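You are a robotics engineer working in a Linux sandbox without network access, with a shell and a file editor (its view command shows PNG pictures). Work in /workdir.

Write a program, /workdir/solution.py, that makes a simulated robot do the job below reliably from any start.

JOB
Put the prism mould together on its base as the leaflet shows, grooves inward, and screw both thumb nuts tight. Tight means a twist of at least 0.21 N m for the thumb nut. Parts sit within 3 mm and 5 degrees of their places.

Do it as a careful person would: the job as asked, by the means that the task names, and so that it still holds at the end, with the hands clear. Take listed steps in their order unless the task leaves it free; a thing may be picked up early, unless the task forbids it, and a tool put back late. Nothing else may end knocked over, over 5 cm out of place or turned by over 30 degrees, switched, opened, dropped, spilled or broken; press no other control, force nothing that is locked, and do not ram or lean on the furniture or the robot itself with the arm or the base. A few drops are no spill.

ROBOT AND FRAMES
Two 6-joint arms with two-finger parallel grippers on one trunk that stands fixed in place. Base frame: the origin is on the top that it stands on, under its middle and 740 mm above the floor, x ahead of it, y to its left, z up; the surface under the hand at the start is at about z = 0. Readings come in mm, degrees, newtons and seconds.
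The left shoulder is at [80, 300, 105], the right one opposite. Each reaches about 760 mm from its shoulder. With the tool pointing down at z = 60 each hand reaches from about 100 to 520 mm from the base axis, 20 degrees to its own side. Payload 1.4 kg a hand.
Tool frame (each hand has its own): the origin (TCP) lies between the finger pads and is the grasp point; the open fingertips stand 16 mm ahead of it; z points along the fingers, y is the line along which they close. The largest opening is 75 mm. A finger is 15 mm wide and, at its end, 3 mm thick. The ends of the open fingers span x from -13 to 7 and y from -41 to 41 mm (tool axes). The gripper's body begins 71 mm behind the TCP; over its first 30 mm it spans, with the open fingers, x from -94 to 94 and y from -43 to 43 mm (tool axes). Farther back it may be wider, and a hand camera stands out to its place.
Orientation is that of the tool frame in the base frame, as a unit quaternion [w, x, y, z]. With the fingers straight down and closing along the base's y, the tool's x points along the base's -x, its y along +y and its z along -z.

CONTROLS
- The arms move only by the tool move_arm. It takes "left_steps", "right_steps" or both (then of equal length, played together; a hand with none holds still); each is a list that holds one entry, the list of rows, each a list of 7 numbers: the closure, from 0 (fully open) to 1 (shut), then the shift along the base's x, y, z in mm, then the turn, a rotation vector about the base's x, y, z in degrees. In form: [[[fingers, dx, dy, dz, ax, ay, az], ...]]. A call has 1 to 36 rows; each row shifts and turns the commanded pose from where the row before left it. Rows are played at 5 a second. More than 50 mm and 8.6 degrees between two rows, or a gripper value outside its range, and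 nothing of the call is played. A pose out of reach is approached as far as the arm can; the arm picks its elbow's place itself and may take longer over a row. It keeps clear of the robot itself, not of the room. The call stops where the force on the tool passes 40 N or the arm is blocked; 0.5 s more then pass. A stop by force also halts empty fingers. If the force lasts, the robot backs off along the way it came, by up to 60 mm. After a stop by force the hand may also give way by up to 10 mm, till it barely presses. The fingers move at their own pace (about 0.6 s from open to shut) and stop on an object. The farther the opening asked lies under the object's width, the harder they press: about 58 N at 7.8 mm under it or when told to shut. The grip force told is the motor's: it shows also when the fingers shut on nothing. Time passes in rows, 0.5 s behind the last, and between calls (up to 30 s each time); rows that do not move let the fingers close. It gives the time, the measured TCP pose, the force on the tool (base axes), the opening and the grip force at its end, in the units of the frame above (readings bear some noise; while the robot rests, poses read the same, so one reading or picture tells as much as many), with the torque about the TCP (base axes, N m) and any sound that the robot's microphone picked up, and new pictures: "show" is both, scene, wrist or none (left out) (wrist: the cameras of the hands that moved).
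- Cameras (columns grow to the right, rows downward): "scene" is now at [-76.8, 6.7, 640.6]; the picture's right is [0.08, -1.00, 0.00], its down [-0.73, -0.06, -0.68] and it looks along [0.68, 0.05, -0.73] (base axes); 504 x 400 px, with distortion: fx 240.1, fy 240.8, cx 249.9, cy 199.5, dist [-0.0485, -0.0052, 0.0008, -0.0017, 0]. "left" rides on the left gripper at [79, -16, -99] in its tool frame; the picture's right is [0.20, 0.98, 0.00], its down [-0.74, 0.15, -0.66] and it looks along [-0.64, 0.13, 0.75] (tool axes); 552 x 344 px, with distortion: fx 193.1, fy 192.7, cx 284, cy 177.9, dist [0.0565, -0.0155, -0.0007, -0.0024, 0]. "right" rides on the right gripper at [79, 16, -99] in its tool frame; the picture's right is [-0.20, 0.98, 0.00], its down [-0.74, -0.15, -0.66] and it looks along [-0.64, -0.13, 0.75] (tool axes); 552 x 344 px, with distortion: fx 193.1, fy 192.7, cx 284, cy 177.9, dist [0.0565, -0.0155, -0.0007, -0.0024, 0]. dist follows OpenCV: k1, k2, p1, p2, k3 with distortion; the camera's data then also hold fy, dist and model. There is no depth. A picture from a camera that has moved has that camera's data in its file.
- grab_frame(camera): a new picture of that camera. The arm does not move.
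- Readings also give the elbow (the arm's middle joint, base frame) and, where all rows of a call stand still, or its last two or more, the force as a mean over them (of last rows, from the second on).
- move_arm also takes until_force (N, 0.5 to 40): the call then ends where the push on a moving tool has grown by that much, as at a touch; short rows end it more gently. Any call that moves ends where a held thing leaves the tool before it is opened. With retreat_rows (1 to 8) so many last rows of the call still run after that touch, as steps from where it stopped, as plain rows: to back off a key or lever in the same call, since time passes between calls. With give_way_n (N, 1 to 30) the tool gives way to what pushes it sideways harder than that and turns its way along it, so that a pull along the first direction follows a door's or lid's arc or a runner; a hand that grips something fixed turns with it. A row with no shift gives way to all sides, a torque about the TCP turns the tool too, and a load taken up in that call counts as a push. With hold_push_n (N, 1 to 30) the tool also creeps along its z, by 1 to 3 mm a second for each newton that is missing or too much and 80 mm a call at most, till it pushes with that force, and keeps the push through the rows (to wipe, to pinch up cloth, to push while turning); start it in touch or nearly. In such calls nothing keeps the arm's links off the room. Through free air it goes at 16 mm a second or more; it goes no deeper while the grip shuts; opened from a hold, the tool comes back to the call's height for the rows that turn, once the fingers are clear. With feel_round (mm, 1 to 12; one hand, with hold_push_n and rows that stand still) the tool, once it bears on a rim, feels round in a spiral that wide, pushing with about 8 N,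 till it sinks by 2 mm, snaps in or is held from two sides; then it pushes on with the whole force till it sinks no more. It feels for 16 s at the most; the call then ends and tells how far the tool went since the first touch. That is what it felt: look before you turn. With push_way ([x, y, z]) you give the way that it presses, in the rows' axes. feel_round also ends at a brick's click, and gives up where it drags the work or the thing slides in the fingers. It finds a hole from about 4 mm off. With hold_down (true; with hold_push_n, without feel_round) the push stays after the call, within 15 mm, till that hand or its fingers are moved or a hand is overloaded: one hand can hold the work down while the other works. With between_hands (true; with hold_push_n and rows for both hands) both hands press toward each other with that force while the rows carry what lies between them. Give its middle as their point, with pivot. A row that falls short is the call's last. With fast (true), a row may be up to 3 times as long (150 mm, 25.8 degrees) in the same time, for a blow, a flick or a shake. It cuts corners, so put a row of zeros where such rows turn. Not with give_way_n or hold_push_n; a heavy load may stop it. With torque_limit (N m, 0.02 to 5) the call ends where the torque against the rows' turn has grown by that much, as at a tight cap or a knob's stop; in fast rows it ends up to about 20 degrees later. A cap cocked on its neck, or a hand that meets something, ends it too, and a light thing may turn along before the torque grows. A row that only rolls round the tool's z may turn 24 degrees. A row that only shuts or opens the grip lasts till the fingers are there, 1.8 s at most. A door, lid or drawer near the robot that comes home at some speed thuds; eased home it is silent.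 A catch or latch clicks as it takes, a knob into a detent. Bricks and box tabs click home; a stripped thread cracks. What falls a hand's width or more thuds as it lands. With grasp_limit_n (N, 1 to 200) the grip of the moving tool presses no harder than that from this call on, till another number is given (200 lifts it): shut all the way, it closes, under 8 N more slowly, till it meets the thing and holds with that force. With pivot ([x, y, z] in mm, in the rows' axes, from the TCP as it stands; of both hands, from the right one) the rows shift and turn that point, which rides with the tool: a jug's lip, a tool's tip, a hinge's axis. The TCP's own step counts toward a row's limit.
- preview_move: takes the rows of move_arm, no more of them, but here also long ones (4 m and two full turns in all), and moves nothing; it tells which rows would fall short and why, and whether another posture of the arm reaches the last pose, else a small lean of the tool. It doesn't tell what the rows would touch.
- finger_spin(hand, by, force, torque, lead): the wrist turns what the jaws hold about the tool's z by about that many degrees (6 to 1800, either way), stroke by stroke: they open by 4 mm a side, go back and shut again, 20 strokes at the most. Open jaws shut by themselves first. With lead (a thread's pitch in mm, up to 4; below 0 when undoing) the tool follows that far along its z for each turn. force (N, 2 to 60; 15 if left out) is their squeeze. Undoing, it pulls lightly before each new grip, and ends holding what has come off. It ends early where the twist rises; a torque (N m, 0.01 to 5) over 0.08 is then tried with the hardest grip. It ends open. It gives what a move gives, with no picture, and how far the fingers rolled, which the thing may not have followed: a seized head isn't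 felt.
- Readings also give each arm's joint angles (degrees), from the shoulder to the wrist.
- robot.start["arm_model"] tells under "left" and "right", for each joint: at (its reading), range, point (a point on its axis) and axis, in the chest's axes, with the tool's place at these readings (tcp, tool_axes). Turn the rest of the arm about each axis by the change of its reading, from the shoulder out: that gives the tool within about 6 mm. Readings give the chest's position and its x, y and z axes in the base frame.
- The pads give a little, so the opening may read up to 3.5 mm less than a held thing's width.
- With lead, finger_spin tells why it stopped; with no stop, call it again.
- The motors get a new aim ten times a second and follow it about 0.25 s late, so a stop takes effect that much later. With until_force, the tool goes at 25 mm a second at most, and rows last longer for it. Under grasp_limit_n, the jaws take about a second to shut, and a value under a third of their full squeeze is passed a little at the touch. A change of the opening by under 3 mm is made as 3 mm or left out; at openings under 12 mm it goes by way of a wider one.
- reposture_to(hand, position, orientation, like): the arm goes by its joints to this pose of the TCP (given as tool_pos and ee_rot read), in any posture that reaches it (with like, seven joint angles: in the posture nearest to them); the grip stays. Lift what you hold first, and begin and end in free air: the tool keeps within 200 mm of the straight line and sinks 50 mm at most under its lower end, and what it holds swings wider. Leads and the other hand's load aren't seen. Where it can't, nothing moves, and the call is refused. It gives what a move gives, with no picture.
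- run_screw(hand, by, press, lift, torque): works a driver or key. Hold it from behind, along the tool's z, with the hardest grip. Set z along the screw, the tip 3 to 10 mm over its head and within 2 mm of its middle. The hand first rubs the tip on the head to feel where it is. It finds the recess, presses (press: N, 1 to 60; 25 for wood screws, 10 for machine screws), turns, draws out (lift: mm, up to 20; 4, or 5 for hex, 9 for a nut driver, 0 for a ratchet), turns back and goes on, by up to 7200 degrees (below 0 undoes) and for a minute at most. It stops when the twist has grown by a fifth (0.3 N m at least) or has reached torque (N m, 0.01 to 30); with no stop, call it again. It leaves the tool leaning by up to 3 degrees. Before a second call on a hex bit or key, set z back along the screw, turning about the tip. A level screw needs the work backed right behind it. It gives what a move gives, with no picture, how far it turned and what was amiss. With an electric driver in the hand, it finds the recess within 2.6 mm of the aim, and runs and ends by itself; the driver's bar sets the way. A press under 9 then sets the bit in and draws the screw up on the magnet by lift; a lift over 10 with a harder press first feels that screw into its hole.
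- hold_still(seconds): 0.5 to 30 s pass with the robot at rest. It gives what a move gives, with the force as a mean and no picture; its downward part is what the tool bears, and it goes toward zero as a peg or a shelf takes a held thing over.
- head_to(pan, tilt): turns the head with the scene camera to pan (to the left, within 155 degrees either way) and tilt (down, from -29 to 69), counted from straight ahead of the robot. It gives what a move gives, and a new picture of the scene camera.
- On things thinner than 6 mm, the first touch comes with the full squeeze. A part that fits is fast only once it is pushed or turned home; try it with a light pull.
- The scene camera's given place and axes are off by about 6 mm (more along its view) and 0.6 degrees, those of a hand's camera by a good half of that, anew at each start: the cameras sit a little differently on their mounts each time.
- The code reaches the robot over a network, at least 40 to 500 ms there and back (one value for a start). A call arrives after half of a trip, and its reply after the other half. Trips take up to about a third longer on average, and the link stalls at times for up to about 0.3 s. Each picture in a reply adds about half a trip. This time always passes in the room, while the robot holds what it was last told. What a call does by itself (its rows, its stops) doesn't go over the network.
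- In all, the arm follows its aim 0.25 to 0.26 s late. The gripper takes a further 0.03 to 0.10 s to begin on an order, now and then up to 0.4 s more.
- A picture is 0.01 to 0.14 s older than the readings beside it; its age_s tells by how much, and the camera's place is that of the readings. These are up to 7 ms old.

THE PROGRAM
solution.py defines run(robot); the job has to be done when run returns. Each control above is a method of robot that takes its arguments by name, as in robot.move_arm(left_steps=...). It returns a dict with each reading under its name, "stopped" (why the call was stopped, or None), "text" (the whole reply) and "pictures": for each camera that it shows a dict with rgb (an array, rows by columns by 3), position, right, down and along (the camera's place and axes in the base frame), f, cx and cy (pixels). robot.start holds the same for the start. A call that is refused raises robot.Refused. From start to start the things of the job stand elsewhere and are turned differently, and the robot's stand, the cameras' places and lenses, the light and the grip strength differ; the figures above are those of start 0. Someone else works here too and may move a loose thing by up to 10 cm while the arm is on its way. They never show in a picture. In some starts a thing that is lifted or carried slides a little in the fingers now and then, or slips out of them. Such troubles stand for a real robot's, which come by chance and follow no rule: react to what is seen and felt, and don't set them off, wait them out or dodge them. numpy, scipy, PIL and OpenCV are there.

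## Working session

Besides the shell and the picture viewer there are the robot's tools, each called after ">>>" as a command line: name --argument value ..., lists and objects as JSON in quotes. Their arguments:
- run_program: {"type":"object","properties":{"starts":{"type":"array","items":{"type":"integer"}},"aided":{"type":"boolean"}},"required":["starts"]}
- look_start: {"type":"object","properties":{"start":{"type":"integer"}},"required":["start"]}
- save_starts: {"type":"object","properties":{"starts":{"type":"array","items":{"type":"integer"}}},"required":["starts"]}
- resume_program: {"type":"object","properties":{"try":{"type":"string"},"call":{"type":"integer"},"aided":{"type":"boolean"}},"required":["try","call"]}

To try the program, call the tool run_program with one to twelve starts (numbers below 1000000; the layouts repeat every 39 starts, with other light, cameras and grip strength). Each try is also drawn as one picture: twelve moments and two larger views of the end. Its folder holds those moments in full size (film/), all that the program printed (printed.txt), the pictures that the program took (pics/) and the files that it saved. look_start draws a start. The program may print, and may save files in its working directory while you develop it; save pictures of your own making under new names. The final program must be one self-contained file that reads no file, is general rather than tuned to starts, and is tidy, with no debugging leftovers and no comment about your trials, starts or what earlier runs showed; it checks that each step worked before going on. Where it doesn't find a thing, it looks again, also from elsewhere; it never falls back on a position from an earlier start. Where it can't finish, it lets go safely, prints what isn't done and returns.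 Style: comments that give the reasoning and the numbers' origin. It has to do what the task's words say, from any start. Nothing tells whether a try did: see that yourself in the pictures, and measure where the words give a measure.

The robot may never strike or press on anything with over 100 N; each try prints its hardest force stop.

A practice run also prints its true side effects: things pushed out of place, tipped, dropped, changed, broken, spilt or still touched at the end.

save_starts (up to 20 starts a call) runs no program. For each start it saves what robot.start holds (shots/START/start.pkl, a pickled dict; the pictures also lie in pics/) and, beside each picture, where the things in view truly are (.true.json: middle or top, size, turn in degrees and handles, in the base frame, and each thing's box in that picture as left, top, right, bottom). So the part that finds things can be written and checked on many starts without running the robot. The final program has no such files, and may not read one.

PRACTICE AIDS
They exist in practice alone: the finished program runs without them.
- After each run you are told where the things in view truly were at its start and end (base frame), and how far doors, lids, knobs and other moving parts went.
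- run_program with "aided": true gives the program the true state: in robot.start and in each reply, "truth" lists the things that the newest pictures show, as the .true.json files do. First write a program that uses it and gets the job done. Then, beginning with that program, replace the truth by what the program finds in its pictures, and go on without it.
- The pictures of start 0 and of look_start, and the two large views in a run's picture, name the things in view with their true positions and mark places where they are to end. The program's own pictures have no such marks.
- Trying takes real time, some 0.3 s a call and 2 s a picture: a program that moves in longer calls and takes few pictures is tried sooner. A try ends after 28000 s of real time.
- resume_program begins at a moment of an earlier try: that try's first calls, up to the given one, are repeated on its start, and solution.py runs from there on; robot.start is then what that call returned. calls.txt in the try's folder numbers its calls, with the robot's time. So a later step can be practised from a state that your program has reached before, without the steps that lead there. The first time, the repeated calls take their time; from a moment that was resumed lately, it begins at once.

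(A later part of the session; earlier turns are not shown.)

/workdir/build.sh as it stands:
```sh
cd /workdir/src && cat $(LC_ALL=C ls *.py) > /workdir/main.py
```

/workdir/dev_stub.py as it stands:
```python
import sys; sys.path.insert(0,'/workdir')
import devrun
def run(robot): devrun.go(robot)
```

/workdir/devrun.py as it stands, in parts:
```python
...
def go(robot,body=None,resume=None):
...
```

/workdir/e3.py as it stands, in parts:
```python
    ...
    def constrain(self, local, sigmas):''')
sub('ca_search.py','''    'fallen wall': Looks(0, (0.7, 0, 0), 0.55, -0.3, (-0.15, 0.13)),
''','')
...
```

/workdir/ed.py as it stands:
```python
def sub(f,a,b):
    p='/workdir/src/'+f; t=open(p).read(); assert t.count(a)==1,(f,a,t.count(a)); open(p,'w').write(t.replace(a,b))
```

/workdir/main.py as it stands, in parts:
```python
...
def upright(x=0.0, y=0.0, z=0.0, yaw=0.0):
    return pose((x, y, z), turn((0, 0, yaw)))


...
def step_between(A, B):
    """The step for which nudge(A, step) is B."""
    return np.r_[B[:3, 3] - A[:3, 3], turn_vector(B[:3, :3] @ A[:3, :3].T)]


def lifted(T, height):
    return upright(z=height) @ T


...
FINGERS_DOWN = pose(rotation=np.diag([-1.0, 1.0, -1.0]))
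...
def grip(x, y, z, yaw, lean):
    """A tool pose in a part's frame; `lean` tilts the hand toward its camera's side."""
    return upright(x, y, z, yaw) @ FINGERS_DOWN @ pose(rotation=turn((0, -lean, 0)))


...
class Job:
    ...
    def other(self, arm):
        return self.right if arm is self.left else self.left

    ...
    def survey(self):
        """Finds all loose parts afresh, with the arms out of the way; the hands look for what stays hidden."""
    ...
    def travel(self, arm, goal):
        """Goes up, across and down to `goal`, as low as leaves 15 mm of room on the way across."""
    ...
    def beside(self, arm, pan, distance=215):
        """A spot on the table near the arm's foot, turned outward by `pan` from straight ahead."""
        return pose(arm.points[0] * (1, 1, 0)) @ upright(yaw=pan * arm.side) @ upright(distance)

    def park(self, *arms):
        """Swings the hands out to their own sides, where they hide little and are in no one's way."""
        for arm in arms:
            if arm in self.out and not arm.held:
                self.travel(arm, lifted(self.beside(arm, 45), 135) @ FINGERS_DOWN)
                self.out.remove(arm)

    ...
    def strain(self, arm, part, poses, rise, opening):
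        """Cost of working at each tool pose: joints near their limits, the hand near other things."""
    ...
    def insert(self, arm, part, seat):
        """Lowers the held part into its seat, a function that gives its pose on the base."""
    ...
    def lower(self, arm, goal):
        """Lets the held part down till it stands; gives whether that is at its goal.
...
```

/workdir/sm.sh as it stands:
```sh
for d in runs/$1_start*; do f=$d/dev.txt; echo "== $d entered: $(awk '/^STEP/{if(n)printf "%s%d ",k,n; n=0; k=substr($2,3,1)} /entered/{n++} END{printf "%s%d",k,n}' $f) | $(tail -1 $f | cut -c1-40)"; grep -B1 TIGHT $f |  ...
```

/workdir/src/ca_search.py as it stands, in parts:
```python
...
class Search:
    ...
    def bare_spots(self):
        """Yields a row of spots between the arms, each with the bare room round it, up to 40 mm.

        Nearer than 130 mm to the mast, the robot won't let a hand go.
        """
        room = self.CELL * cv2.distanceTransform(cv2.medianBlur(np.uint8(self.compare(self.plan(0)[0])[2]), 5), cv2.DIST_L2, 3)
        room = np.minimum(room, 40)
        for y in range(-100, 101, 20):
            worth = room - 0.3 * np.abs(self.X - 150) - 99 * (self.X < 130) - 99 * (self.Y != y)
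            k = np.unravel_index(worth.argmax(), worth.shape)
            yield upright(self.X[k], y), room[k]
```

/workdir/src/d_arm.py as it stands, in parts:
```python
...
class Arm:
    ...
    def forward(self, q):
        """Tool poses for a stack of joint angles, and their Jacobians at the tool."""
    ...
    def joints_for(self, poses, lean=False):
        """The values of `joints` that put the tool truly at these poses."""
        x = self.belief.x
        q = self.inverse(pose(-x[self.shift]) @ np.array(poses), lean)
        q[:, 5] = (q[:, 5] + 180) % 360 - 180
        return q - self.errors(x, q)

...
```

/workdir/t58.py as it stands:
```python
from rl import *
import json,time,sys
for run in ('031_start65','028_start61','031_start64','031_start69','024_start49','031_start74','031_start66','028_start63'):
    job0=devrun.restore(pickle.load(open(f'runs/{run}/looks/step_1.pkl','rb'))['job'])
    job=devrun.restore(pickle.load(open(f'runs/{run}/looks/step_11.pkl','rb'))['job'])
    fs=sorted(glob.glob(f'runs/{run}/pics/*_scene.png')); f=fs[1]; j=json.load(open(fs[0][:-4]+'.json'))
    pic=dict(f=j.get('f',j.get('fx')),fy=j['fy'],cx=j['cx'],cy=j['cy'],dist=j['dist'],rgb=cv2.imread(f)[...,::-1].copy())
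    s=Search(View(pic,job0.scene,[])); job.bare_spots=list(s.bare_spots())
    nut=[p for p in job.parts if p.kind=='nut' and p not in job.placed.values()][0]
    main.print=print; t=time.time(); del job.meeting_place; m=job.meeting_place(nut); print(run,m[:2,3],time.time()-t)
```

```bash
cd /workdir; cat > e7.py <<'E'
from devrun import *
import builtins
def body(job):
    r=job.robot._r; job.survey(); nut=[p for p in job.parts if p.kind=='nut'][0]
    for arm in job.arms:
        job.park(job.other(arm)); job.travel(arm, lifted(job.beside(arm,-50,300),150)@FINGERS_DOWN)
        T0=arm.forward(arm.aim)[0][0]
        for x in (130,120):
          for y in (-100,-80,-60,0,60,80,100):
            out=[]
            yaws=range(0,360,30); poses=[upright(x,y)@grip(0,0,19,yaw,0) for yaw in yaws]; c=job.strain(arm,nut,poses,55,44)
            for yaw,T,cost in zip(yaws,poses,c):
                if cost<8:
                    bad=''
                    for h in (0,50):
                        Q=arm.forward(arm.joints_for([lifted(T,h)]))[0][0]
                        t=r.preview_move(**{arm.name+'_steps':[[[0,*step_between(T0,Q).tolist()]]]})['text']
                        if 'short' in t and 'no row' not in t.lower(): bad+='B' if 'body' in t else 'R'
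                    out.append('%d:%.0f%s'%(yaw,cost,bad))
            builtins.print(arm.name,x,y,*out)
E
cat > solution.py <<'E'
import sys; sys.path.insert(0,'/workdir')
import devrun, e7
def run(robot): devrun.go(robot,e7.body)
E
```

```text
(no output)
```

>>> run_program --starts '[15]'

```text
start 15: the program ran to its end; ended at 100 s after 256 calls; force stops 0; side effects: none; picture: runs/032_start15/film.png
truly, at the start (base frame, mm): prism mould base middle [347.0, 81.0, 51.0], turned -85.0 degrees; mould wall middle [290.0, 376.0, 24.0], turned -90.0 degrees; mould wall middle [340.0, 384.0, 24.0], turned -90.0 degrees; mould wall middle [390.0, 376.0, 24.0], turned -90.0 degrees; mould wall middle [440.0, 384.0, 24.0], turned -90.0 degrees; grooved end plate middle [240.0, 380.0, 24.0], turned 0.0 degrees; grooved end plate middle [238.0, -230.0, 24.0], turned 0.0 degrees; filling hopper middle [398.0, -230.0, 18.0], turned -90.0 degrees; spacer collar middle [283.0, -130.0, 16.0], turned -90.0 degrees; spacer collar middle [283.0, -195.0, 16.0], turned -90.0 degrees; thumb nut middle [283.0, -265.0, 12.0], turned -90.0 degrees; thumb nut middle [283.0, -330.0, 12.0], turned -90.0 degrees; hopper tray middle [345.0, -230.0, 6.0], turned -90.0 degrees; wall tray middle [345.0, 380.0, 6.0], turned -90.0 degrees; prism mould leaflet middle [605.0, 90.0, 133.0], turned -90.0 degrees; delivery note middle [440.0, -715.0, 122.0], its own corners [[327.0, -654.0, 122.0], [345.0, -801.0, 122.0], [553.0, -776.0, 122.0], [535.0, -629.0, 122.0]], 100% lying open
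truly, at the end (base frame, mm): prism mould base middle [347.0, 81.0, 51.0], turned -85.0 degrees; mould wall middle [290.0, 376.0, 24.0], turned -90.0 degrees; mould wall middle [340.0, 384.0, 24.0], turned -90.0 degrees; mould wall middle [390.0, 376.0, 24.0], turned -90.0 degrees; mould wall middle [440.0, 384.0, 24.0], turned -90.0 degrees; grooved end plate middle [240.0, 380.0, 24.0], turned 0.0 degrees; grooved end plate middle [238.0, -230.0, 24.0], turned 0.0 degrees; filling hopper middle [398.0, -230.0, 18.0], turned -90.0 degrees; spacer collar middle [283.0, -130.0, 16.0], turned -90.0 degrees; spacer collar middle [283.0, -195.0, 16.0], turned -90.0 degrees; thumb nut middle [283.0, -265.0, 12.0], turned -90.0 degrees; thumb nut middle [283.0, -330.0, 12.0], turned -90.0 degrees; wall tray middle [345.0, 380.0, 6.0], turned -90.0 degrees; hopper tray middle [345.0, -230.0, 6.0], turned -90.0 degrees; prism mould leaflet middle [605.0, 90.0, 133.0], turned -90.0 degrees
truly, parts that move: chest of test sheets this monday drawer slides from 0 (shut) to 260 (open) mm: 0 at the start, 0 to 0 on the way, 0 at the end
left 130 -100 0:1 30:1 210:1 240:0 270:0 300:6
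left 130 -80 0:1 30:1 210:1 240:0 270:0
left 130 -60 0:1 30:1 210:1 240:0 270:0
left 130 0 30:1 240:0 270:0 300:0
left 130 60 270:0 300:0 330:0
left 130 80 210:4 270:0 300:0 330:0
left 130 100 30:2 210:1 240:2 270:0 300:0 330:0
left 120 -100 0:1 30:1 210:1 240:0 270:0
left 120 -80 0:1 30:1 210:1 240:0 270:0
left 120 -60 0:1 30:1 210:1 240:0 270:0
left 120 0 30:2 240:6 270:0 300:6
left 120 60 270:0 300:0 330:0
left 120 80 270:0 300:0 330:0
left 120 100 210:2 270:0 300:0 330:0
right 130 -100 30:0 60:0 90:0 120:2 150:1
right 130 -80 30:0 60:0 90:0 150:4
right 130 -60 30:0 60:0 90:0
right 130 0 60:0 90:0 120:0 330:1
right 130 60 0:1 90:0 120:0 150:1 330:1
right 130 80 0:1 90:0 120:0 150:1 330:1
right 130 100 0:1 90:1 120:0 150:1 330:1
right 120 -100 30:0 60:0 90:0 150:2
right 120 -80 30:0 60:0 90:0
right 120 -60 30:0 60:0 90:0
right 120 0 60:6 90:0 120:6 330:1
right 120 60 0:1 90:0 120:0 150:1 330:1
right 120 80 0:1 90:0 120:0 150:1 330:1
right 120 100 0:1 90:1 120:0 150:1 330:1
```

```bash
cd /workdir; python - <<'E'
from ed import sub
sub('ca_search.py','Nearer than 130 mm','Nearer than 120 mm')
sub('ca_search.py','(self.X < 130)','(self.X < 120)')
E
sh build.sh; python t58.py | grep -v spots; cp dev_stub.py solution.py; python mock.py 19; grep -c STEP /tmp/m/dev.txt; grep "Trouble\|Trace\|Not done" /tmp/m/dev.txt; tail -1 /tmp/m/dev.txt; rm -rf runs/02[0-7]_start*/pics
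```

```text
031_start65 [120. 100.] 1.2946181297302246
028_start61 [122. -60.] 1.25736665725708
031_start64 [130. -60.] 1.2855796813964844
031_start69 [136. -60.] 1.2581367492675781
024_start49 [128. -60.] 1.2545740604400635
031_start74 [150.   0.] 1.326611042022705
031_start66 [150.   0.] 1.1152284145355225
028_start63 [134. -80.] 1.288792610168457
11
real s 16.514562129974365 cpu 20.961946597
```

>>> run_program --starts '[75,76,77,78,79,80,81,82,83,84,85,86]' --aided true

```text
start 75: the program ran to its end; ended at 1604 s after 782 calls; force stops 0; side effects: none; picture: runs/033_start75/film.png
truly, at the start (base frame, mm): prism mould base middle [346.0, 41.0, 51.0], turned -93.0 degrees; mould wall middle [290.0, 326.0, 24.0], turned -90.0 degrees; mould wall middle [340.0, 334.0, 24.0], turned -90.0 degrees; mould wall middle [390.0, 326.0, 24.0], turned -90.0 degrees; mould wall middle [440.0, 334.0, 24.0], turned -90.0 degrees; grooved end plate middle [240.0, 330.0, 24.0], turned 0.0 degrees; grooved end plate middle [238.0, -280.0, 24.0], turned 0.0 degrees; filling hopper middle [398.0, -280.0, 18.0], turned -90.0 degrees; spacer collar middle [283.0, -180.0, 16.0], turned -90.0 degrees; spacer collar middle [283.0, -245.0, 16.0], turned -90.0 degrees; thumb nut middle [283.0, -315.0, 12.0], turned -90.0 degrees; thumb nut middle [283.0, -380.0, 12.0], turned -90.0 degrees; wall tray middle [345.0, 330.0, 6.0], turned -90.0 degrees; hopper tray middle [345.0, -280.0, 6.0], turned -90.0 degrees; prism mould leaflet middle [605.0, 40.0, 133.0], turned -90.0 degrees
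truly, at the end (base frame, mm): prism mould base middle [346.0, 41.0, 51.0], turned -93.0 degrees; mould wall middle [321.0, 42.0, 30.0], turned 87.0 degrees; mould wall middle [372.0, 40.0, 30.0], turned 87.0 degrees; mould wall middle [422.0, 37.0, 30.0], turned 87.0 degrees; mould wall middle [271.0, 45.0, 30.0], turned 87.0 degrees; grooved end plate middle [351.0, 127.0, 30.0], turned 87.0 degrees; grooved end plate middle [342.0, -45.0, 30.0], turned -93.0 degrees; filling hopper middle [346.0, 41.0, 64.0], turned -93.0 degrees; spacer collar middle [340.0, -77.0, 70.0], turned -172.0 degrees; spacer collar middle [353.0, 159.0, 70.0], turned -63.0 degrees; thumb nut middle [341.0, -77.0, 90.0], turned 23.0 degrees; thumb nut middle [352.0, 159.0, 90.0], turned 121.0 degrees; wall tray middle [345.0, 330.0, 6.0], turned -90.0 degrees; hopper tray middle [345.0, -280.0, 6.0], turned -90.0 degrees; delivery note middle [440.0, -765.0, 122.0], its own corners [[327.0, -704.0, 122.0], [345.0, -851.0, 122.0], [553.0, -826.0, 122.0], [535.0, -679.0, 122.0]], 100% lying open; chest of test sheets this tuesday drawer middle [375.0, -766.0, -101.0], slid to 0.0 (shut 0.0, open 260.0)
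truly, parts that move: chest of test sheets this monday drawer slides from 0 (shut) to 260 (open) mm: 0 at the start, 0 to 0 on the way, 0 at the end; chest of test sheets this tuesday drawer slides from 0 (shut) to 260 (open) mm: 0 at the start, 0 to 0 on the way, 0 at the end

start 76: the program ran to its end; ended at 1445 s after 679 calls; force stops 0; side effects: none; picture: runs/033_start76/film.png
truly, at the start (base frame, mm): prism mould base middle [288.0, 78.0, 51.0], turned -88.0 degrees; mould wall middle [240.0, 376.0, 24.0], turned -90.0 degrees; mould wall middle [290.0, 384.0, 24.0], turned -90.0 degrees; mould wall middle [340.0, 376.0, 24.0], turned -90.0 degrees; mould wall middle [404.0, 362.0, 24.0], turned -79.0 degrees; grooved end plate middle [190.0, 380.0, 24.0], turned 0.0 degrees; grooved end plate middle [188.0, -230.0, 24.0], turned 0.0 degrees; filling hopper middle [348.0, -230.0, 18.0], turned -90.0 degrees; spacer collar middle [233.0, -130.0, 16.0], turned -90.0 degrees; spacer collar middle [233.0, -195.0, 16.0], turned -90.0 degrees; thumb nut middle [233.0, -265.0, 12.0], turned -90.0 degrees; thumb nut middle [233.0, -330.0, 12.0], turned -90.0 degrees; wall tray middle [295.0, 380.0, 6.0], turned -90.0 degrees; hopper tray middle [295.0, -230.0, 6.0], turned -90.0 degrees; prism mould leaflet middle [549.0, 71.0, 133.0], turned -90.0 degrees; platform scale tare button middle [790.0, -343.0, -5.0], slid to -0.0 (shut 0.0, open 2.0)
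truly, at the end (base frame, mm): prism mould base middle [288.0, 78.0, 51.0], turned -88.0 degrees; mould wall middle [263.0, 77.0, 30.0], turned 93.0 degrees; mould wall middle [213.0, 75.0, 30.0], turned 93.0 degrees; mould wall middle [313.0, 79.0, 30.0], turned 93.0 degrees; mould wall middle [363.0, 81.0, 30.0], turned -87.0 degrees; grooved end plate middle [284.0, 164.0, 30.0], turned 92.0 degrees; grooved end plate middle [292.0, -9.0, 30.0], turned -88.0 degrees; filling hopper middle [288.0, 78.0, 64.0], turned -88.0 degrees; spacer collar middle [293.0, -41.0, 70.0], turned -98.0 degrees; spacer collar middle [283.0, 195.0, 70.0], turned -50.0 degrees; thumb nut middle [293.0, -40.0, 90.0], turned -53.0 degrees; thumb nut middle [283.0, 195.0, 90.0], turned 21.0 degrees; wall tray middle [295.0, 380.0, 6.0], turned -90.0 degrees; hopper tray middle [295.0, -230.0, 6.0], turned -90.0 degrees; chest of test sheets this monday drawer middle [325.0, -716.0, 24.0], slid to 0.0 (shut 0.0, open 260.0); delivery note middle [390.0, -715.0, 122.0], its own corners [[277.0, -654.0, 122.0], [295.0, -801.0, 122.0], [503.0, -776.0, 122.0], [485.0, -629.0, 122.0]], 100% lying open
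truly, parts that move: platform scale tare button slides from 0 (shut) to 2 (open) mm: -0 at the start, -0 to -0 on the way, -0 at the end; chest of test sheets this monday drawer slides from 0 (shut) to 260 (open) mm: 0 at the start, 0 to 0 on the way, 0 at the end; chest of test sheets this tuesday drawer slides from 0 (shut) to 260 (open) mm: 0 at the start, 0 to 0 on the way, 0 at the end

start 77: the program ran to its end; ended at 1576 s after 752 calls; force stops 0; side effects: none; picture: runs/033_start77/film.png
truly, at the start (base frame, mm): prism mould base middle [331.0, 41.0, 51.0], turned -91.0 degrees; mould wall middle [290.0, 326.0, 24.0], turned -90.0 degrees; mould wall middle [340.0, 334.0, 24.0], turned -90.0 degrees; mould wall middle [390.0, 326.0, 24.0], turned -90.0 degrees; mould wall middle [432.0, 360.0, 24.0], turned 91.0 degrees; grooved end plate middle [240.0, 330.0, 24.0], turned 0.0 degrees; grooved end plate middle [238.0, -280.0, 24.0], turned 0.0 degrees; filling hopper middle [398.0, -280.0, 18.0], turned -90.0 degrees; spacer collar middle [283.0, -180.0, 16.0], turned -90.0 degrees; spacer collar middle [283.0, -245.0, 16.0], turned -90.0 degrees; thumb nut middle [283.0, -315.0, 12.0], turned -90.0 degrees; thumb nut middle [283.0, -380.0, 12.0], turned -90.0 degrees; wall tray middle [345.0, 330.0, 6.0], turned -90.0 degrees; hopper tray middle [345.0, -280.0, 6.0], turned -90.0 degrees; prism mould leaflet middle [605.0, 46.0, 133.0], turned -90.0 degrees
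truly, at the end (base frame, mm): prism mould base middle [331.0, 41.0, 51.0], turned -91.0 degrees; mould wall middle [356.0, 41.0, 30.0], turned 89.0 degrees; mould wall middle [305.0, 42.0, 30.0], turned 89.0 degrees; mould wall middle [406.0, 41.0, 30.0], turned 89.0 degrees; mould wall middle [256.0, 43.0, 30.0], turned -91.0 degrees; grooved end plate middle [332.0, 127.0, 30.0], turned 89.0 degrees; grooved end plate middle [329.0, -44.0, 30.0], turned -91.0 degrees; filling hopper middle [331.0, 42.0, 64.0], turned -91.0 degrees; spacer collar middle [329.0, -77.0, 70.0], turned -51.0 degrees; spacer collar middle [332.0, 159.0, 70.0], turned 15.0 degrees; thumb nut middle [329.0, -77.0, 90.0], turned -24.0 degrees; thumb nut middle [333.0, 159.0, 90.0], turned 105.0 degrees; wall tray middle [345.0, 330.0, 6.0], turned -90.0 degrees; hopper tray middle [345.0, -280.0, 6.0], turned -90.0 degrees; chest of test sheets this monday drawer middle [375.0, -766.0, 24.0], slid to 0.0 (shut 0.0, open 260.0); chest of test sheets this tuesday drawer middle [375.0, -766.0, -101.0], slid to 0.0 (shut 0.0, open 260.0)
truly, parts that move: chest of test sheets this monday drawer slides from 0 (shut) to 260 (open) mm: 0 at the start, 0 to 0 on the way, 0 at the end; chest of test sheets this tuesday drawer slides from 0 (shut) to 260 (open) mm: 0 at the start, 0 to 0 on the way, 0 at the end

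start 78: the program ran to its end; ended at 1742 s after 775 calls; force stops 0; side effects: none; picture: runs/033_start78/film.png
truly, at the start (base frame, mm): prism mould base middle [336.0, 44.0, 51.0], turned -91.0 degrees; mould wall middle [290.0, 326.0, 24.0], turned -90.0 degrees; mould wall middle [340.0, 334.0, 24.0], turned -90.0 degrees; mould wall middle [390.0, 326.0, 24.0], turned -90.0 degrees; mould wall middle [440.0, 334.0, 24.0], turned -90.0 degrees; grooved end plate middle [240.0, 330.0, 24.0], turned 0.0 degrees; grooved end plate middle [238.0, -280.0, 24.0], turned 0.0 degrees; filling hopper middle [398.0, -280.0, 18.0], turned -90.0 degrees; spacer collar middle [283.0, -180.0, 16.0], turned -90.0 degrees; spacer collar middle [283.0, -245.0, 16.0], turned -90.0 degrees; thumb nut middle [283.0, -315.0, 12.0], turned -90.0 degrees; thumb nut middle [283.0, -380.0, 12.0], turned -90.0 degrees; wall tray middle [345.0, 330.0, 6.0], turned -90.0 degrees; hopper tray middle [345.0, -280.0, 6.0], turned -90.0 degrees; prism mould leaflet middle [606.0, 36.0, 133.0], turned -90.0 degrees
truly, at the end (base frame, mm): prism mould base middle [336.0, 44.0, 51.0], turned -91.0 degrees; mould wall middle [362.0, 44.0, 30.0], turned 89.0 degrees; mould wall middle [312.0, 45.0, 30.0], turned 89.0 degrees; mould wall middle [412.0, 42.0, 30.0], turned 89.0 degrees; mould wall middle [261.0, 46.0, 30.0], turned 89.0 degrees; grooved end plate middle [338.0, 130.0, 30.0], turned 88.0 degrees; grooved end plate middle [334.0, -42.0, 30.0], turned -91.0 degrees; filling hopper middle [336.0, 45.0, 64.0], turned -91.0 degrees; spacer collar middle [333.0, -74.0, 70.0], turned 22.0 degrees; spacer collar middle [338.0, 162.0, 70.0], turned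 3.0 degrees; thumb nut middle [334.0, -74.0, 90.0], turned -138.0 degrees; thumb nut middle [339.0, 162.0, 90.0], turned -17.0 degrees; wall tray middle [345.0, 330.0, 6.0], turned -90.0 degrees; hopper tray middle [345.0, -280.0, 6.0], turned -90.0 degrees; chest of test sheets this tuesday drawer middle [375.0, -766.0, -101.0], slid to 0.0 (shut 0.0, open 260.0)
truly, parts that move: chest of test sheets this tuesday drawer slides from 0 (shut) to 260 (open) mm: 0 at the start, 0 to 0 on the way, 0 at the end; chest of test sheets this monday drawer slides from 0 (shut) to 260 (open) mm: 0 at the start, 0 to 0 on the way, 0 at the end

start 79: the program ran to its end; ended at 1497 s after 696 calls; force stops 0; side effects: none; picture: runs/033_start79/film.png
truly, at the start (base frame, mm): prism mould base middle [311.0, 82.0, 51.0], turned -93.0 degrees; mould wall middle [240.0, 376.0, 24.0], turned -90.0 degrees; mould wall middle [290.0, 384.0, 24.0], turned -90.0 degrees; mould wall middle [340.0, 376.0, 24.0], turned -90.0 degrees; mould wall middle [393.0, 361.0, 24.0], turned -98.0 degrees; grooved end plate middle [190.0, 380.0, 24.0], turned 0.0 degrees; grooved end plate middle [188.0, -230.0, 24.0], turned 0.0 degrees; filling hopper middle [348.0, -230.0, 18.0], turned -90.0 degrees; spacer collar middle [233.0, -130.0, 16.0], turned -90.0 degrees; spacer collar middle [233.0, -195.0, 16.0], turned -90.0 degrees; thumb nut middle [233.0, -265.0, 12.0], turned -90.0 degrees; thumb nut middle [233.0, -330.0, 12.0], turned -90.0 degrees; hopper tray middle [295.0, -230.0, 6.0], turned -90.0 degrees; wall tray middle [295.0, 380.0, 6.0], turned -90.0 degrees; prism mould leaflet middle [555.0, 90.0, 133.0], turned -90.0 degrees; platform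 scale tare button middle [790.0, -343.0, -5.0], slid to -0.0 (shut 0.0, open 2.0)
truly, at the end (base frame, mm): prism mould base middle [311.0, 82.0, 51.0], turned -93.0 degrees; mould wall middle [286.0, 83.0, 30.0], turned 88.0 degrees; mould wall middle [235.0, 87.0, 30.0], turned 87.0 degrees; mould wall middle [336.0, 81.0, 30.0], turned 88.0 degrees; mould wall middle [385.0, 78.0, 30.0], turned 87.0 degrees; grooved end plate middle [315.0, 169.0, 30.0], turned 87.0 degrees; grooved end plate middle [307.0, -4.0, 30.0], turned -93.0 degrees; filling hopper middle [311.0, 82.0, 64.0], turned -93.0 degrees; spacer collar middle [304.0, -35.0, 70.0], turned 28.0 degrees; spacer collar middle [316.0, 200.0, 70.0], turned -45.0 degrees; thumb nut middle [305.0, -35.0, 90.0], turned 51.0 degrees; thumb nut middle [316.0, 200.0, 90.0], turned -10.0 degrees; wall tray middle [295.0, 380.0, 6.0], turned -90.0 degrees; hopper tray middle [295.0, -230.0, 6.0], turned -90.0 degrees; chest of test sheets this monday drawer middle [325.0, -716.0, 24.0], slid to 0.0 (shut 0.0, open 260.0); delivery note middle [390.0, -715.0, 122.0], its own corners [[277.0, -654.0, 122.0], [295.0, -801.0, 122.0], [503.0, -776.0, 122.0], [485.0, -629.0, 122.0]], 100% lying open
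truly, parts that move: platform scale tare button slides from 0 (shut) to 2 (open) mm: -0 at the start, -0 to -0 on the way, -0 at the end; chest of test sheets this monday drawer slides from 0 (shut) to 260 (open) mm: 0 at the start, 0 to 0 on the way, 0 at the end; chest of test sheets this tuesday drawer slides from 0 (shut) to 260 (open) mm: 0 at the start, 0 to 0 on the way, 0 at the end

start 80: the program ran to its end; ended at 1600 s after 715 calls; force stops 0; side effects: none; picture: runs/033_start80/film.png
truly, at the start (base frame, mm): prism mould base middle [307.0, 91.0, 51.0], turned -89.0 degrees; mould wall middle [240.0, 376.0, 24.0], turned -90.0 degrees; mould wall middle [290.0, 384.0, 24.0], turned -90.0 degrees; mould wall middle [340.0, 376.0, 24.0], turned -90.0 degrees; mould wall middle [390.0, 384.0, 24.0], turned -90.0 degrees; grooved end plate middle [190.0, 380.0, 24.0], turned 0.0 degrees; grooved end plate middle [188.0, -230.0, 24.0], turned 0.0 degrees; filling hopper middle [348.0, -230.0, 18.0], turned -90.0 degrees; spacer collar middle [233.0, -130.0, 16.0], turned -90.0 degrees; spacer collar middle [233.0, -195.0, 16.0], turned -90.0 degrees; thumb nut middle [233.0, -265.0, 12.0], turned -90.0 degrees; thumb nut middle [233.0, -330.0, 12.0], turned -90.0 degrees; hopper tray middle [295.0, -230.0, 6.0], turned -90.0 degrees; wall tray middle [295.0, 380.0, 6.0], turned -90.0 degrees; prism mould leaflet middle [550.0, 101.0, 133.0], turned -89.0 degrees; platform scale tare button middle [790.0, -343.0, -5.0], slid to -0.0 (shut 0.0, open 2.0)
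truly, at the end (base frame, mm): prism mould base middle [307.0, 91.0, 51.0], turned -89.0 degrees; mould wall middle [282.0, 90.0, 30.0], turned 91.0 degrees; mould wall middle [332.0, 92.0, 30.0], turned 91.0 degrees; mould wall middle [382.0, 93.0, 30.0], turned 91.0 degrees; mould wall middle [231.0, 89.0, 30.0], turned 91.0 degrees; grooved end plate middle [305.0, 177.0, 30.0], turned 91.0 degrees; grooved end plate middle [309.0, 5.0, 30.0], turned -89.0 degrees; filling hopper middle [307.0, 91.0, 64.0], turned -89.0 degrees; spacer collar middle [309.0, -28.0, 70.0], turned -169.0 degrees; spacer collar middle [304.0, 209.0, 70.0], turned -41.0 degrees; thumb nut middle [310.0, -27.0, 90.0], turned -144.0 degrees; thumb nut middle [304.0, 209.0, 90.0], turned 18.0 degrees; wall tray middle [295.0, 380.0, 6.0], turned -90.0 degrees; hopper tray middle [295.0, -230.0, 6.0], turned -90.0 degrees; chest of test sheets this monday drawer middle [325.0, -716.0, 24.0], slid to 0.0 (shut 0.0, open 260.0); delivery note middle [390.0, -715.0, 122.0], its own corners [[277.0, -654.0, 122.0], [295.0, -801.0, 122.0], [503.0, -776.0, 122.0], [485.0, -629.0, 122.0]], 100% lying open
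truly, parts that move: platform scale tare button slides from 0 (shut) to 2 (open) mm: -0 at the start, -0 to -0 on the way, -0 at the end; chest of test sheets this monday drawer slides from 0 (shut) to 260 (open) mm: 0 at the start, 0 to 0 on the way, 0 at the end; chest of test sheets this tuesday drawer slides from 0 (shut) to 260 (open) mm: 0 at the start, 0 to 0 on the way, 0 at the end
c87 Trouble: stopped in row 6 (left hand): the held thing left the tool; the commanded pose is now the measured one

start 81: the program ran to its end; ended at 1766 s after 805 calls; force stops 0; side effects: none; picture: runs/033_start81/film.png
truly, at the start (base frame, mm): prism mould base middle [282.0, 79.0, 51.0], turned -92.0 degrees; mould wall middle [240.0, 376.0, 24.0], turned -90.0 degrees; mould wall middle [290.0, 384.0, 24.0], turned -90.0 degrees; mould wall middle [340.0, 376.0, 24.0], turned -90.0 degrees; mould wall middle [390.0, 384.0, 24.0], turned -90.0 degrees; grooved end plate middle [190.0, 380.0, 24.0], turned 0.0 degrees; grooved end plate middle [188.0, -230.0, 24.0], turned 0.0 degrees; filling hopper middle [348.0, -230.0, 18.0], turned -90.0 degrees; spacer collar middle [225.0, -143.0, 16.0], turned 59.0 degrees; spacer collar middle [233.0, -195.0, 16.0], turned -90.0 degrees; thumb nut middle [233.0, -265.0, 12.0], turned -90.0 degrees; thumb nut middle [233.0, -330.0, 12.0], turned -90.0 degrees; hopper tray middle [295.0, -230.0, 6.0], turned -90.0 degrees; wall tray middle [295.0, 380.0, 6.0], turned -90.0 degrees; prism mould leaflet middle [551.0, 110.0, 133.0], turned -91.0 degrees; platform scale tare button middle [790.0, -343.0, -5.0], slid to -0.0 (shut 0.0, open 2.0)
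truly, at the end (base frame, mm): prism mould base middle [282.0, 79.0, 51.0], turned -92.0 degrees; mould wall middle [307.0, 79.0, 30.0], turned 88.0 degrees; mould wall middle [257.0, 81.0, 30.0], turned 88.0 degrees; mould wall middle [357.0, 77.0, 30.0], turned 88.0 degrees; mould wall middle [207.0, 83.0, 30.0], turned 88.0 degrees; grooved end plate middle [285.0, 165.0, 30.0], turned 88.0 degrees; grooved end plate middle [279.0, -7.0, 30.0], turned -92.0 degrees; filling hopper middle [282.0, 80.0, 64.0], turned -93.0 degrees; spacer collar middle [277.0, -39.0, 70.0], turned 77.0 degrees; spacer collar middle [286.0, 197.0, 70.0], turned -46.0 degrees; thumb nut middle [278.0, -39.0, 90.0], turned -31.0 degrees; thumb nut middle [287.0, 197.0, 90.0], turned 9.0 degrees; wall tray middle [295.0, 380.0, 6.0], turned -90.0 degrees; hopper tray middle [295.0, -230.0, 6.0], turned -90.0 degrees; chest of test sheets this monday drawer middle [325.0, -716.0, 24.0], slid to 0.0 (shut 0.0, open 260.0); delivery note middle [390.0, -715.0, 122.0], its own corners [[277.0, -654.0, 122.0], [295.0, -801.0, 122.0], [503.0, -776.0, 122.0], [485.0, -629.0, 122.0]], 100% lying open
truly, parts that move: platform scale tare button slides from 0 (shut) to 2 (open) mm: -0 at the start, -0 to -0 on the way, -0 at the end; chest of test sheets this monday drawer slides from 0 (shut) to 260 (open) mm: 0 at the start, 0 to 0 on the way, 0 at the end; chest of test sheets this tuesday drawer slides from 0 (shut) to 260 (open) mm: 0 at the start, 0 to 0 on the way, 0 at the end
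c21 Trouble: stopped in row 6 (left hand): the held thing left the tool; the commanded pose is now the measured one
c143 Trouble: stopped in row 6 (left hand): the held thing left the tool; the commanded pose is now the measured one

start 82: the program ran to its end; ended at 1540 s after 685 calls; force stops 0; side effects: none; picture: runs/033_start82/film.png
truly, at the start (base frame, mm): prism mould base middle [315.0, 49.0, 51.0], turned -93.0 degrees; mould wall middle [290.0, 326.0, 24.0], turned -90.0 degrees; mould wall middle [340.0, 334.0, 24.0], turned -90.0 degrees; mould wall middle [390.0, 326.0, 24.0], turned -90.0 degrees; mould wall middle [440.0, 334.0, 24.0], turned -90.0 degrees; grooved end plate middle [240.0, 330.0, 24.0], turned 0.0 degrees; grooved end plate middle [238.0, -280.0, 24.0], turned 0.0 degrees; filling hopper middle [398.0, -280.0, 18.0], turned -90.0 degrees; spacer collar middle [287.0, -206.0, 16.0], turned 167.0 degrees; spacer collar middle [283.0, -245.0, 16.0], turned -90.0 degrees; thumb nut middle [283.0, -315.0, 12.0], turned -90.0 degrees; thumb nut middle [283.0, -380.0, 12.0], turned -90.0 degrees; wall tray middle [345.0, 330.0, 6.0], turned -90.0 degrees; hopper tray middle [345.0, -280.0, 6.0], turned -90.0 degrees; prism mould leaflet middle [605.0, 40.0, 133.0], turned -90.0 degrees
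truly, at the end (base frame, mm): prism mould base middle [315.0, 49.0, 51.0], turned -93.0 degrees; mould wall middle [340.0, 47.0, 30.0], turned 87.0 degrees; mould wall middle [290.0, 50.0, 30.0], turned 87.0 degrees; mould wall middle [390.0, 45.0, 30.0], turned 87.0 degrees; mould wall middle [240.0, 53.0, 30.0], turned 87.0 degrees; grooved end plate middle [319.0, 135.0, 30.0], turned 87.0 degrees; grooved end plate middle [310.0, -38.0, 30.0], turned -93.0 degrees; filling hopper middle [315.0, 49.0, 64.0], turned -93.0 degrees; spacer collar middle [309.0, -70.0, 70.0], turned -148.0 degrees; spacer collar middle [321.0, 167.0, 70.0], turned 25.0 degrees; thumb nut middle [309.0, -69.0, 90.0], turned 4.0 degrees; thumb nut middle [321.0, 166.0, 90.0], turned 13.0 degrees; wall tray middle [345.0, 330.0, 6.0], turned -90.0 degrees; hopper tray middle [345.0, -280.0, 6.0], turned -90.0 degrees; delivery note middle [440.0, -765.0, 122.0], its own corners [[327.0, -704.0, 122.0], [345.0, -851.0, 122.0], [553.0, -826.0, 122.0], [535.0, -679.0, 122.0]], 100% lying open; chest of test sheets this tuesday drawer middle [375.0, -766.0, -101.0], slid to 0.0 (shut 0.0, open 260.0)
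truly, parts that move: chest of test sheets this monday drawer slides from 0 (shut) to 260 (open) mm: 0 at the start, 0 to 0 on the way, 0 at the end; chest of test sheets this tuesday drawer slides from 0 (shut) to 260 (open) mm: 0 at the start, 0 to 0 on the way, 0 at the end

start 83: the program ran to its end; ended at 1679 s after 826 calls; force stops 0; side effects: none; picture: runs/033_start83/film.png
truly, at the start (base frame, mm): prism mould base middle [311.0, 51.0, 51.0], turned -92.0 degrees; mould wall middle [290.0, 326.0, 24.0], turned -90.0 degrees; mould wall middle [340.0, 334.0, 24.0], turned -90.0 degrees; mould wall middle [390.0, 326.0, 24.0], turned -90.0 degrees; mould wall middle [440.0, 334.0, 24.0], turned -90.0 degrees; grooved end plate middle [240.0, 330.0, 24.0], turned 0.0 degrees; grooved end plate middle [238.0, -280.0, 24.0], turned 0.0 degrees; filling hopper middle [398.0, -280.0, 18.0], turned -90.0 degrees; spacer collar middle [283.0, -180.0, 16.0], turned -90.0 degrees; spacer collar middle [283.0, -245.0, 16.0], turned -90.0 degrees; thumb nut middle [283.0, -315.0, 12.0], turned -90.0 degrees; thumb nut middle [283.0, -380.0, 12.0], turned -90.0 degrees; wall tray middle [345.0, 330.0, 6.0], turned -90.0 degrees; hopper tray middle [345.0, -280.0, 6.0], turned -90.0 degrees; prism mould leaflet middle [605.0, 40.0, 133.0], turned -90.0 degrees
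truly, at the end (base frame, mm): prism mould base middle [311.0, 51.0, 51.0], turned -92.0 degrees; mould wall middle [336.0, 50.0, 30.0], turned 88.0 degrees; mould wall middle [286.0, 51.0, 30.0], turned 88.0 degrees; mould wall middle [386.0, 47.0, 30.0], turned 88.0 degrees; mould wall middle [236.0, 54.0, 30.0], turned 88.0 degrees; grooved end plate middle [314.0, 137.0, 30.0], turned 87.0 degrees; grooved end plate middle [307.0, -35.0, 30.0], turned -93.0 degrees; filling hopper middle [311.0, 51.0, 64.0], turned -93.0 degrees; spacer collar middle [305.0, -68.0, 70.0], turned -83.0 degrees; spacer collar middle [315.0, 169.0, 70.0], turned 16.0 degrees; thumb nut middle [306.0, -67.0, 90.0], turned -43.0 degrees; thumb nut middle [316.0, 169.0, 90.0], turned -32.0 degrees; wall tray middle [345.0, 330.0, 6.0], turned -90.0 degrees; hopper tray middle [345.0, -280.0, 6.0], turned -90.0 degrees; delivery note middle [440.0, -765.0, 122.0], its own corners [[327.0, -704.0, 122.0], [345.0, -851.0, 122.0], [553.0, -826.0, 122.0], [535.0, -679.0, 122.0]], 100% lying open; chest of test sheets this tuesday drawer middle [375.0, -766.0, -101.0], slid to 0.0 (shut 0.0, open 260.0)
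truly, parts that move: chest of test sheets this monday drawer slides from 0 (shut) to 260 (open) mm: 0 at the start, 0 to 0 on the way, 0 at the end; chest of test sheets this tuesday drawer slides from 0 (shut) to 260 (open) mm: 0 at the start, 0 to 0 on the way, 0 at the end
c315 Trouble: the collar is not where it was expected

start 84: the program ran to its end; ended at 1768 s after 797 calls; force stops 0; side effects: none; picture: runs/033_start84/film.png
truly, at the start (base frame, mm): prism mould base middle [311.0, 48.0, 51.0], turned -88.0 degrees; mould wall middle [290.0, 326.0, 24.0], turned -90.0 degrees; mould wall middle [340.0, 334.0, 24.0], turned -90.0 degrees; mould wall middle [390.0, 326.0, 24.0], turned -90.0 degrees; mould wall middle [440.0, 334.0, 24.0], turned -90.0 degrees; grooved end plate middle [240.0, 330.0, 24.0], turned 0.0 degrees; grooved end plate middle [238.0, -280.0, 24.0], turned 0.0 degrees; filling hopper middle [398.0, -280.0, 18.0], turned -90.0 degrees; spacer collar middle [273.0, -197.0, 16.0], turned 28.0 degrees; spacer collar middle [283.0, -245.0, 16.0], turned -90.0 degrees; thumb nut middle [283.0, -315.0, 12.0], turned -90.0 degrees; thumb nut middle [283.0, -380.0, 12.0], turned -90.0 degrees; wall tray middle [345.0, 330.0, 6.0], turned -90.0 degrees; hopper tray middle [345.0, -280.0, 6.0], turned -90.0 degrees; prism mould leaflet middle [601.0, 21.0, 133.0], turned -90.0 degrees
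truly, at the end (base frame, mm): prism mould base middle [311.0, 48.0, 51.0], turned -88.0 degrees; mould wall middle [335.0, 49.0, 30.0], turned 92.0 degrees; mould wall middle [286.0, 47.0, 30.0], turned 92.0 degrees; mould wall middle [385.0, 50.0, 30.0], turned -88.0 degrees; mould wall middle [235.0, 46.0, 30.0], turned -88.0 degrees; grooved end plate middle [307.0, 134.0, 30.0], turned 92.0 degrees; grooved end plate middle [314.0, -38.0, 30.0], turned -88.0 degrees; filling hopper middle [310.0, 49.0, 64.0], turned -88.0 degrees; spacer collar middle [314.0, -71.0, 70.0], turned 150.0 degrees; spacer collar middle [306.0, 165.0, 70.0], turned 38.0 degrees; thumb nut middle [315.0, -70.0, 90.0], turned -127.0 degrees; thumb nut middle [306.0, 166.0, 90.0], turned 5.0 degrees; wall tray middle [345.0, 330.0, 6.0], turned -90.0 degrees; hopper tray middle [345.0, -280.0, 6.0], turned -90.0 degrees; delivery note middle [440.0, -765.0, 122.0], its own corners [[327.0, -704.0, 122.0], [345.0, -851.0, 122.0], [553.0, -826.0, 122.0], [535.0, -679.0, 122.0]], 100% lying open; chest of test sheets this tuesday drawer middle [375.0, -766.0, -101.0], slid to 0.0 (shut 0.0, open 260.0)
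truly, parts that move: chest of test sheets this monday drawer slides from 0 (shut) to 260 (open) mm: 0 at the start, 0 to 0 on the way, 0 at the end; chest of test sheets this tuesday drawer slides from 0 (shut) to 260 (open) mm: 0 at the start, 0 to 0 on the way, 0 at the end
c323 Trouble: the nut is not where it was expected

start 85: the program ran to its end; ended at 1458 s after 684 calls; force stops 0; side effects: none; picture: runs/033_start85/film.png
truly, at the start (base frame, mm): prism mould base middle [282.0, 86.0, 51.0], turned -90.0 degrees; mould wall middle [240.0, 376.0, 24.0], turned -90.0 degrees; mould wall middle [290.0, 384.0, 24.0], turned -90.0 degrees; mould wall middle [340.0, 376.0, 24.0], turned -90.0 degrees; mould wall middle [390.0, 384.0, 24.0], turned -90.0 degrees; grooved end plate middle [190.0, 380.0, 24.0], turned 0.0 degrees; grooved end plate middle [188.0, -230.0, 24.0], turned 0.0 degrees; filling hopper middle [348.0, -230.0, 18.0], turned -90.0 degrees; spacer collar middle [242.0, -122.0, 16.0], turned -67.0 degrees; spacer collar middle [233.0, -195.0, 16.0], turned -90.0 degrees; thumb nut middle [233.0, -265.0, 12.0], turned -90.0 degrees; thumb nut middle [233.0, -330.0, 12.0], turned -90.0 degrees; hopper tray middle [295.0, -230.0, 6.0], turned -90.0 degrees; wall tray middle [295.0, 380.0, 6.0], turned -90.0 degrees; prism mould leaflet middle [555.0, 90.0, 133.0], turned -90.0 degrees; delivery note middle [390.0, -715.0, 122.0], its own corners [[277.0, -654.0, 122.0], [295.0, -801.0, 122.0], [503.0, -776.0, 122.0], [485.0, -629.0, 122.0]], 100% lying open
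truly, at the end (base frame, mm): prism mould base middle [282.0, 86.0, 51.0], turned -90.0 degrees; mould wall middle [306.0, 86.0, 30.0], turned 90.0 degrees; mould wall middle [256.0, 86.0, 30.0], turned 90.0 degrees; mould wall middle [356.0, 86.0, 30.0], turned 90.0 degrees; mould wall middle [206.0, 86.0, 30.0], turned 90.0 degrees; grooved end plate middle [281.0, 172.0, 30.0], turned 90.0 degrees; grooved end plate middle [282.0, 0.0, 30.0], turned -90.0 degrees; filling hopper middle [282.0, 86.0, 64.0], turned -90.0 degrees; spacer collar middle [281.0, -33.0, 70.0], turned -7.0 degrees; spacer collar middle [281.0, 203.0, 70.0], turned -52.0 degrees; thumb nut middle [282.0, -32.0, 90.0], turned -12.0 degrees; thumb nut middle [282.0, 204.0, 90.0], turned 19.0 degrees; wall tray middle [295.0, 380.0, 6.0], turned -90.0 degrees; hopper tray middle [295.0, -230.0, 6.0], turned -90.0 degrees; chest of test sheets this monday drawer middle [325.0, -716.0, 24.0], slid to 0.0 (shut 0.0, open 260.0); delivery note middle [390.0, -715.0, 122.0], its own corners [[277.0, -654.0, 122.0], [295.0, -801.0, 122.0], [503.0, -776.0, 122.0], [485.0, -629.0, 122.0]], 100% lying open
truly, parts that move: chest of test sheets this monday drawer slides from 0 (shut) to 260 (open) mm: 0 at the start, 0 to 0 on the way, 0 at the end; chest of test sheets this tuesday drawer slides from 0 (shut) to 260 (open) mm: 0 at the start, 0 to 0 on the way, 0 at the end

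start 86: the program ran to its end; ended at 1634 s after 751 calls; force stops 0; side effects: none; picture: runs/033_start86/film.png
truly, at the start (base frame, mm): prism mould base middle [306.0, 47.0, 51.0], turned -89.0 degrees; mould wall middle [290.0, 326.0, 24.0], turned -90.0 degrees; mould wall middle [340.0, 334.0, 24.0], turned -90.0 degrees; mould wall middle [381.0, 304.0, 24.0], turned 102.0 degrees; mould wall middle [440.0, 334.0, 24.0], turned -90.0 degrees; grooved end plate middle [240.0, 330.0, 24.0], turned 0.0 degrees; grooved end plate middle [238.0, -280.0, 24.0], turned 0.0 degrees; filling hopper middle [398.0, -280.0, 18.0], turned -90.0 degrees; spacer collar middle [283.0, -180.0, 16.0], turned -90.0 degrees; spacer collar middle [283.0, -245.0, 16.0], turned -90.0 degrees; thumb nut middle [283.0, -315.0, 12.0], turned -90.0 degrees; thumb nut middle [283.0, -380.0, 12.0], turned -90.0 degrees; wall tray middle [345.0, 330.0, 6.0], turned -90.0 degrees; hopper tray middle [345.0, -280.0, 6.0], turned -90.0 degrees; prism mould leaflet middle [603.0, 21.0, 133.0], turned -90.0 degrees
truly, at the end (base frame, mm): prism mould base middle [306.0, 47.0, 51.0], turned -89.0 degrees; mould wall middle [331.0, 48.0, 30.0], turned 91.0 degrees; mould wall middle [281.0, 47.0, 30.0], turned 91.0 degrees; mould wall middle [381.0, 48.0, 30.0], turned 91.0 degrees; mould wall middle [231.0, 47.0, 30.0], turned 91.0 degrees; grooved end plate middle [305.0, 133.0, 30.0], turned 90.0 degrees; grooved end plate middle [307.0, -39.0, 30.0], turned -89.0 degrees; filling hopper middle [307.0, 47.0, 64.0], turned -90.0 degrees; spacer collar middle [306.0, -71.0, 70.0], turned -81.0 degrees; spacer collar middle [304.0, 165.0, 70.0], turned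 41.0 degrees; thumb nut middle [307.0, -71.0, 90.0], turned -19.0 degrees; thumb nut middle [305.0, 165.0, 90.0], turned -55.0 degrees; wall tray middle [345.0, 330.0, 6.0], turned -90.0 degrees; hopper tray middle [345.0, -280.0, 6.0], turned -90.0 degrees; chest of test sheets this monday drawer middle [375.0, -766.0, 24.0], slid to 0.0 (shut 0.0, open 260.0); delivery note middle [440.0, -765.0, 122.0], its own corners [[327.0, -704.0, 122.0], [345.0, -851.0, 122.0], [553.0, -826.0, 122.0], [535.0, -679.0, 122.0]], 100% lying open
truly, parts that move: chest of test sheets this monday drawer slides from 0 (shut) to 260 (open) mm: 0 at the start, 0 to 0 on the way, 0 at the end; chest of test sheets this tuesday drawer slides from 0 (shut) to 260 (open) mm: 0 at the start, 0 to 0 on the way, 0 at the end
```

```bash
cd /workdir; sh sm.sh 033 | grep -v jolt | cut -c1-150; cat tidy.py; cat build.sh
```

```text
== runs/033_start75 entered: p1 p1 w1 w1 w1 w1 h1 c1 c1 n1 n1 | real s 3448.421813726425 cpu 184.0517514
left 218:-0.02  left 78:0.47  right 159:0.48  left 0:0.61  
== runs/033_start76 entered: p1 p1 w1 w1 w1 w1 h1 c1 c1 n1 n2 | real s 3261.340590953827 cpu 187.7711932
left 219:0.08  left 45:0.5  right 145:0.46  left 1:0.59  
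== runs/033_start77 entered: p1 p2 w1 w1 w1 w1 h1 c1 c1 n1 n2 | real s 3425.355633020401 cpu 188.0868592
left 222:0.04  left 90:0.47  right 215:0.18  right 25:0.59  left 9:0.53  
== runs/033_start78 entered: p2 p1 w1 w1 w1 w1 h1 c1 c1 n1 n1 | real s 3715.0769798755646 cpu 177.331962
left 202:0.49  right 217:0.17  right 46:0.56  left 0:0.69  
== runs/033_start79 entered: p1 p1 w1 w1 w1 w1 h1 c1 c1 n1 n1 | real s 3266.5051913261414 cpu 186.293062
left 160:0.46  right 215:0.58  left 0:0.61  
== runs/033_start80 entered: p1 p1 w1 w1 w1 w1 h1 c1 c1 n1 n1 | real s 3371.150279521942 cpu 186.9593829
left 221:0.0  left 93:0.45  right 107:0.46  left 13:0.47  
94:Trouble: stopped in row 6 (left hand): the held thing left the tool; the commanded pose is now the measured
== runs/033_start81 entered: p1 p1 w1 w1 w1 w1 h1 c1 c1 n1 n1 | real s 3742.2597029209137 cpu 202.109418
left 182:0.46  right 219:0.23  right 52:0.62  left 20:0.55  
29:Trouble: stopped in row 6 (left hand): the held thing left the tool; the commanded pose is now the measured
160:Trouble: stopped in row 6 (left hand): the held thing left the tool; the commanded pose is now the measure
== runs/033_start82 entered: p1 p1 w1 w1 w1 w1 h1 c1 c1 n1 n1 | real s 3240.5786261558533 cpu 183.160498
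left 223:0.04  left 54:0.49  right 163:0.5  left 10:0.45  
== runs/033_start83 entered: p1 p1 w1 w1 w1 w1 h1 c1 c1 n3 n1 | real s 3662.904595851898 cpu 209.8564402
left 172:0.45  right 219:0.15  right 87:0.45  left 7:0.51  
328:Trouble: the collar is not where it was expected
== runs/033_start84 entered: p1 p1 w1 w1 w1 w1 h1 c1 c1 n2 n4 | real s 3874.2362072467804 cpu 216.790014
left 218:0.02  left 94:0.45  right 218:0.14  right 37:0.45  left 12:0.53  
325:Trouble: the nut is not where it was expected
== runs/033_start85 entered: p1 p2 w1 w1 w1 w1 h1 c1 c1 n1 n1 | real s 3105.332721233368 cpu 180.4803430
left 219:0.02  left 56:0.48  right 151:0.48  left 11:0.49  
== runs/033_start86 entered: p1 p1 w1 w1 w1 w1 h1 c1 c1 n1 n1 | real s 3452.539018392563 cpu 185.7328939
left 220:0.02  left 42:0.48  right 221:0.23  right 20:0.49  left 1:0.63  
import re
out=[]
for l in open('/workdir/main.py').read().split('\n'):
    s=l.strip()
    if s.startswith('print(') and not re.match(r"print\(f?'(Trouble|Not done|Done)",s):
        if 'TIGHT' in s: out.append(l[:len(l)-len(l.lstrip())]+'self.end_stroke(arm, nut, start)')
        continue
    if s.startswith('self.last =') or s.endswith('# dev'): continue
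    out.append(l)
t='\n'.join(out)
t=re.sub(r'\n{4,}','\n\n\n',t)
compile(t,'s','exec')
open('/workdir/solution.py','w').write(t)
cd /workdir/src && cat $(LC_ALL=C ls *.py) > /workdir/main.py
```

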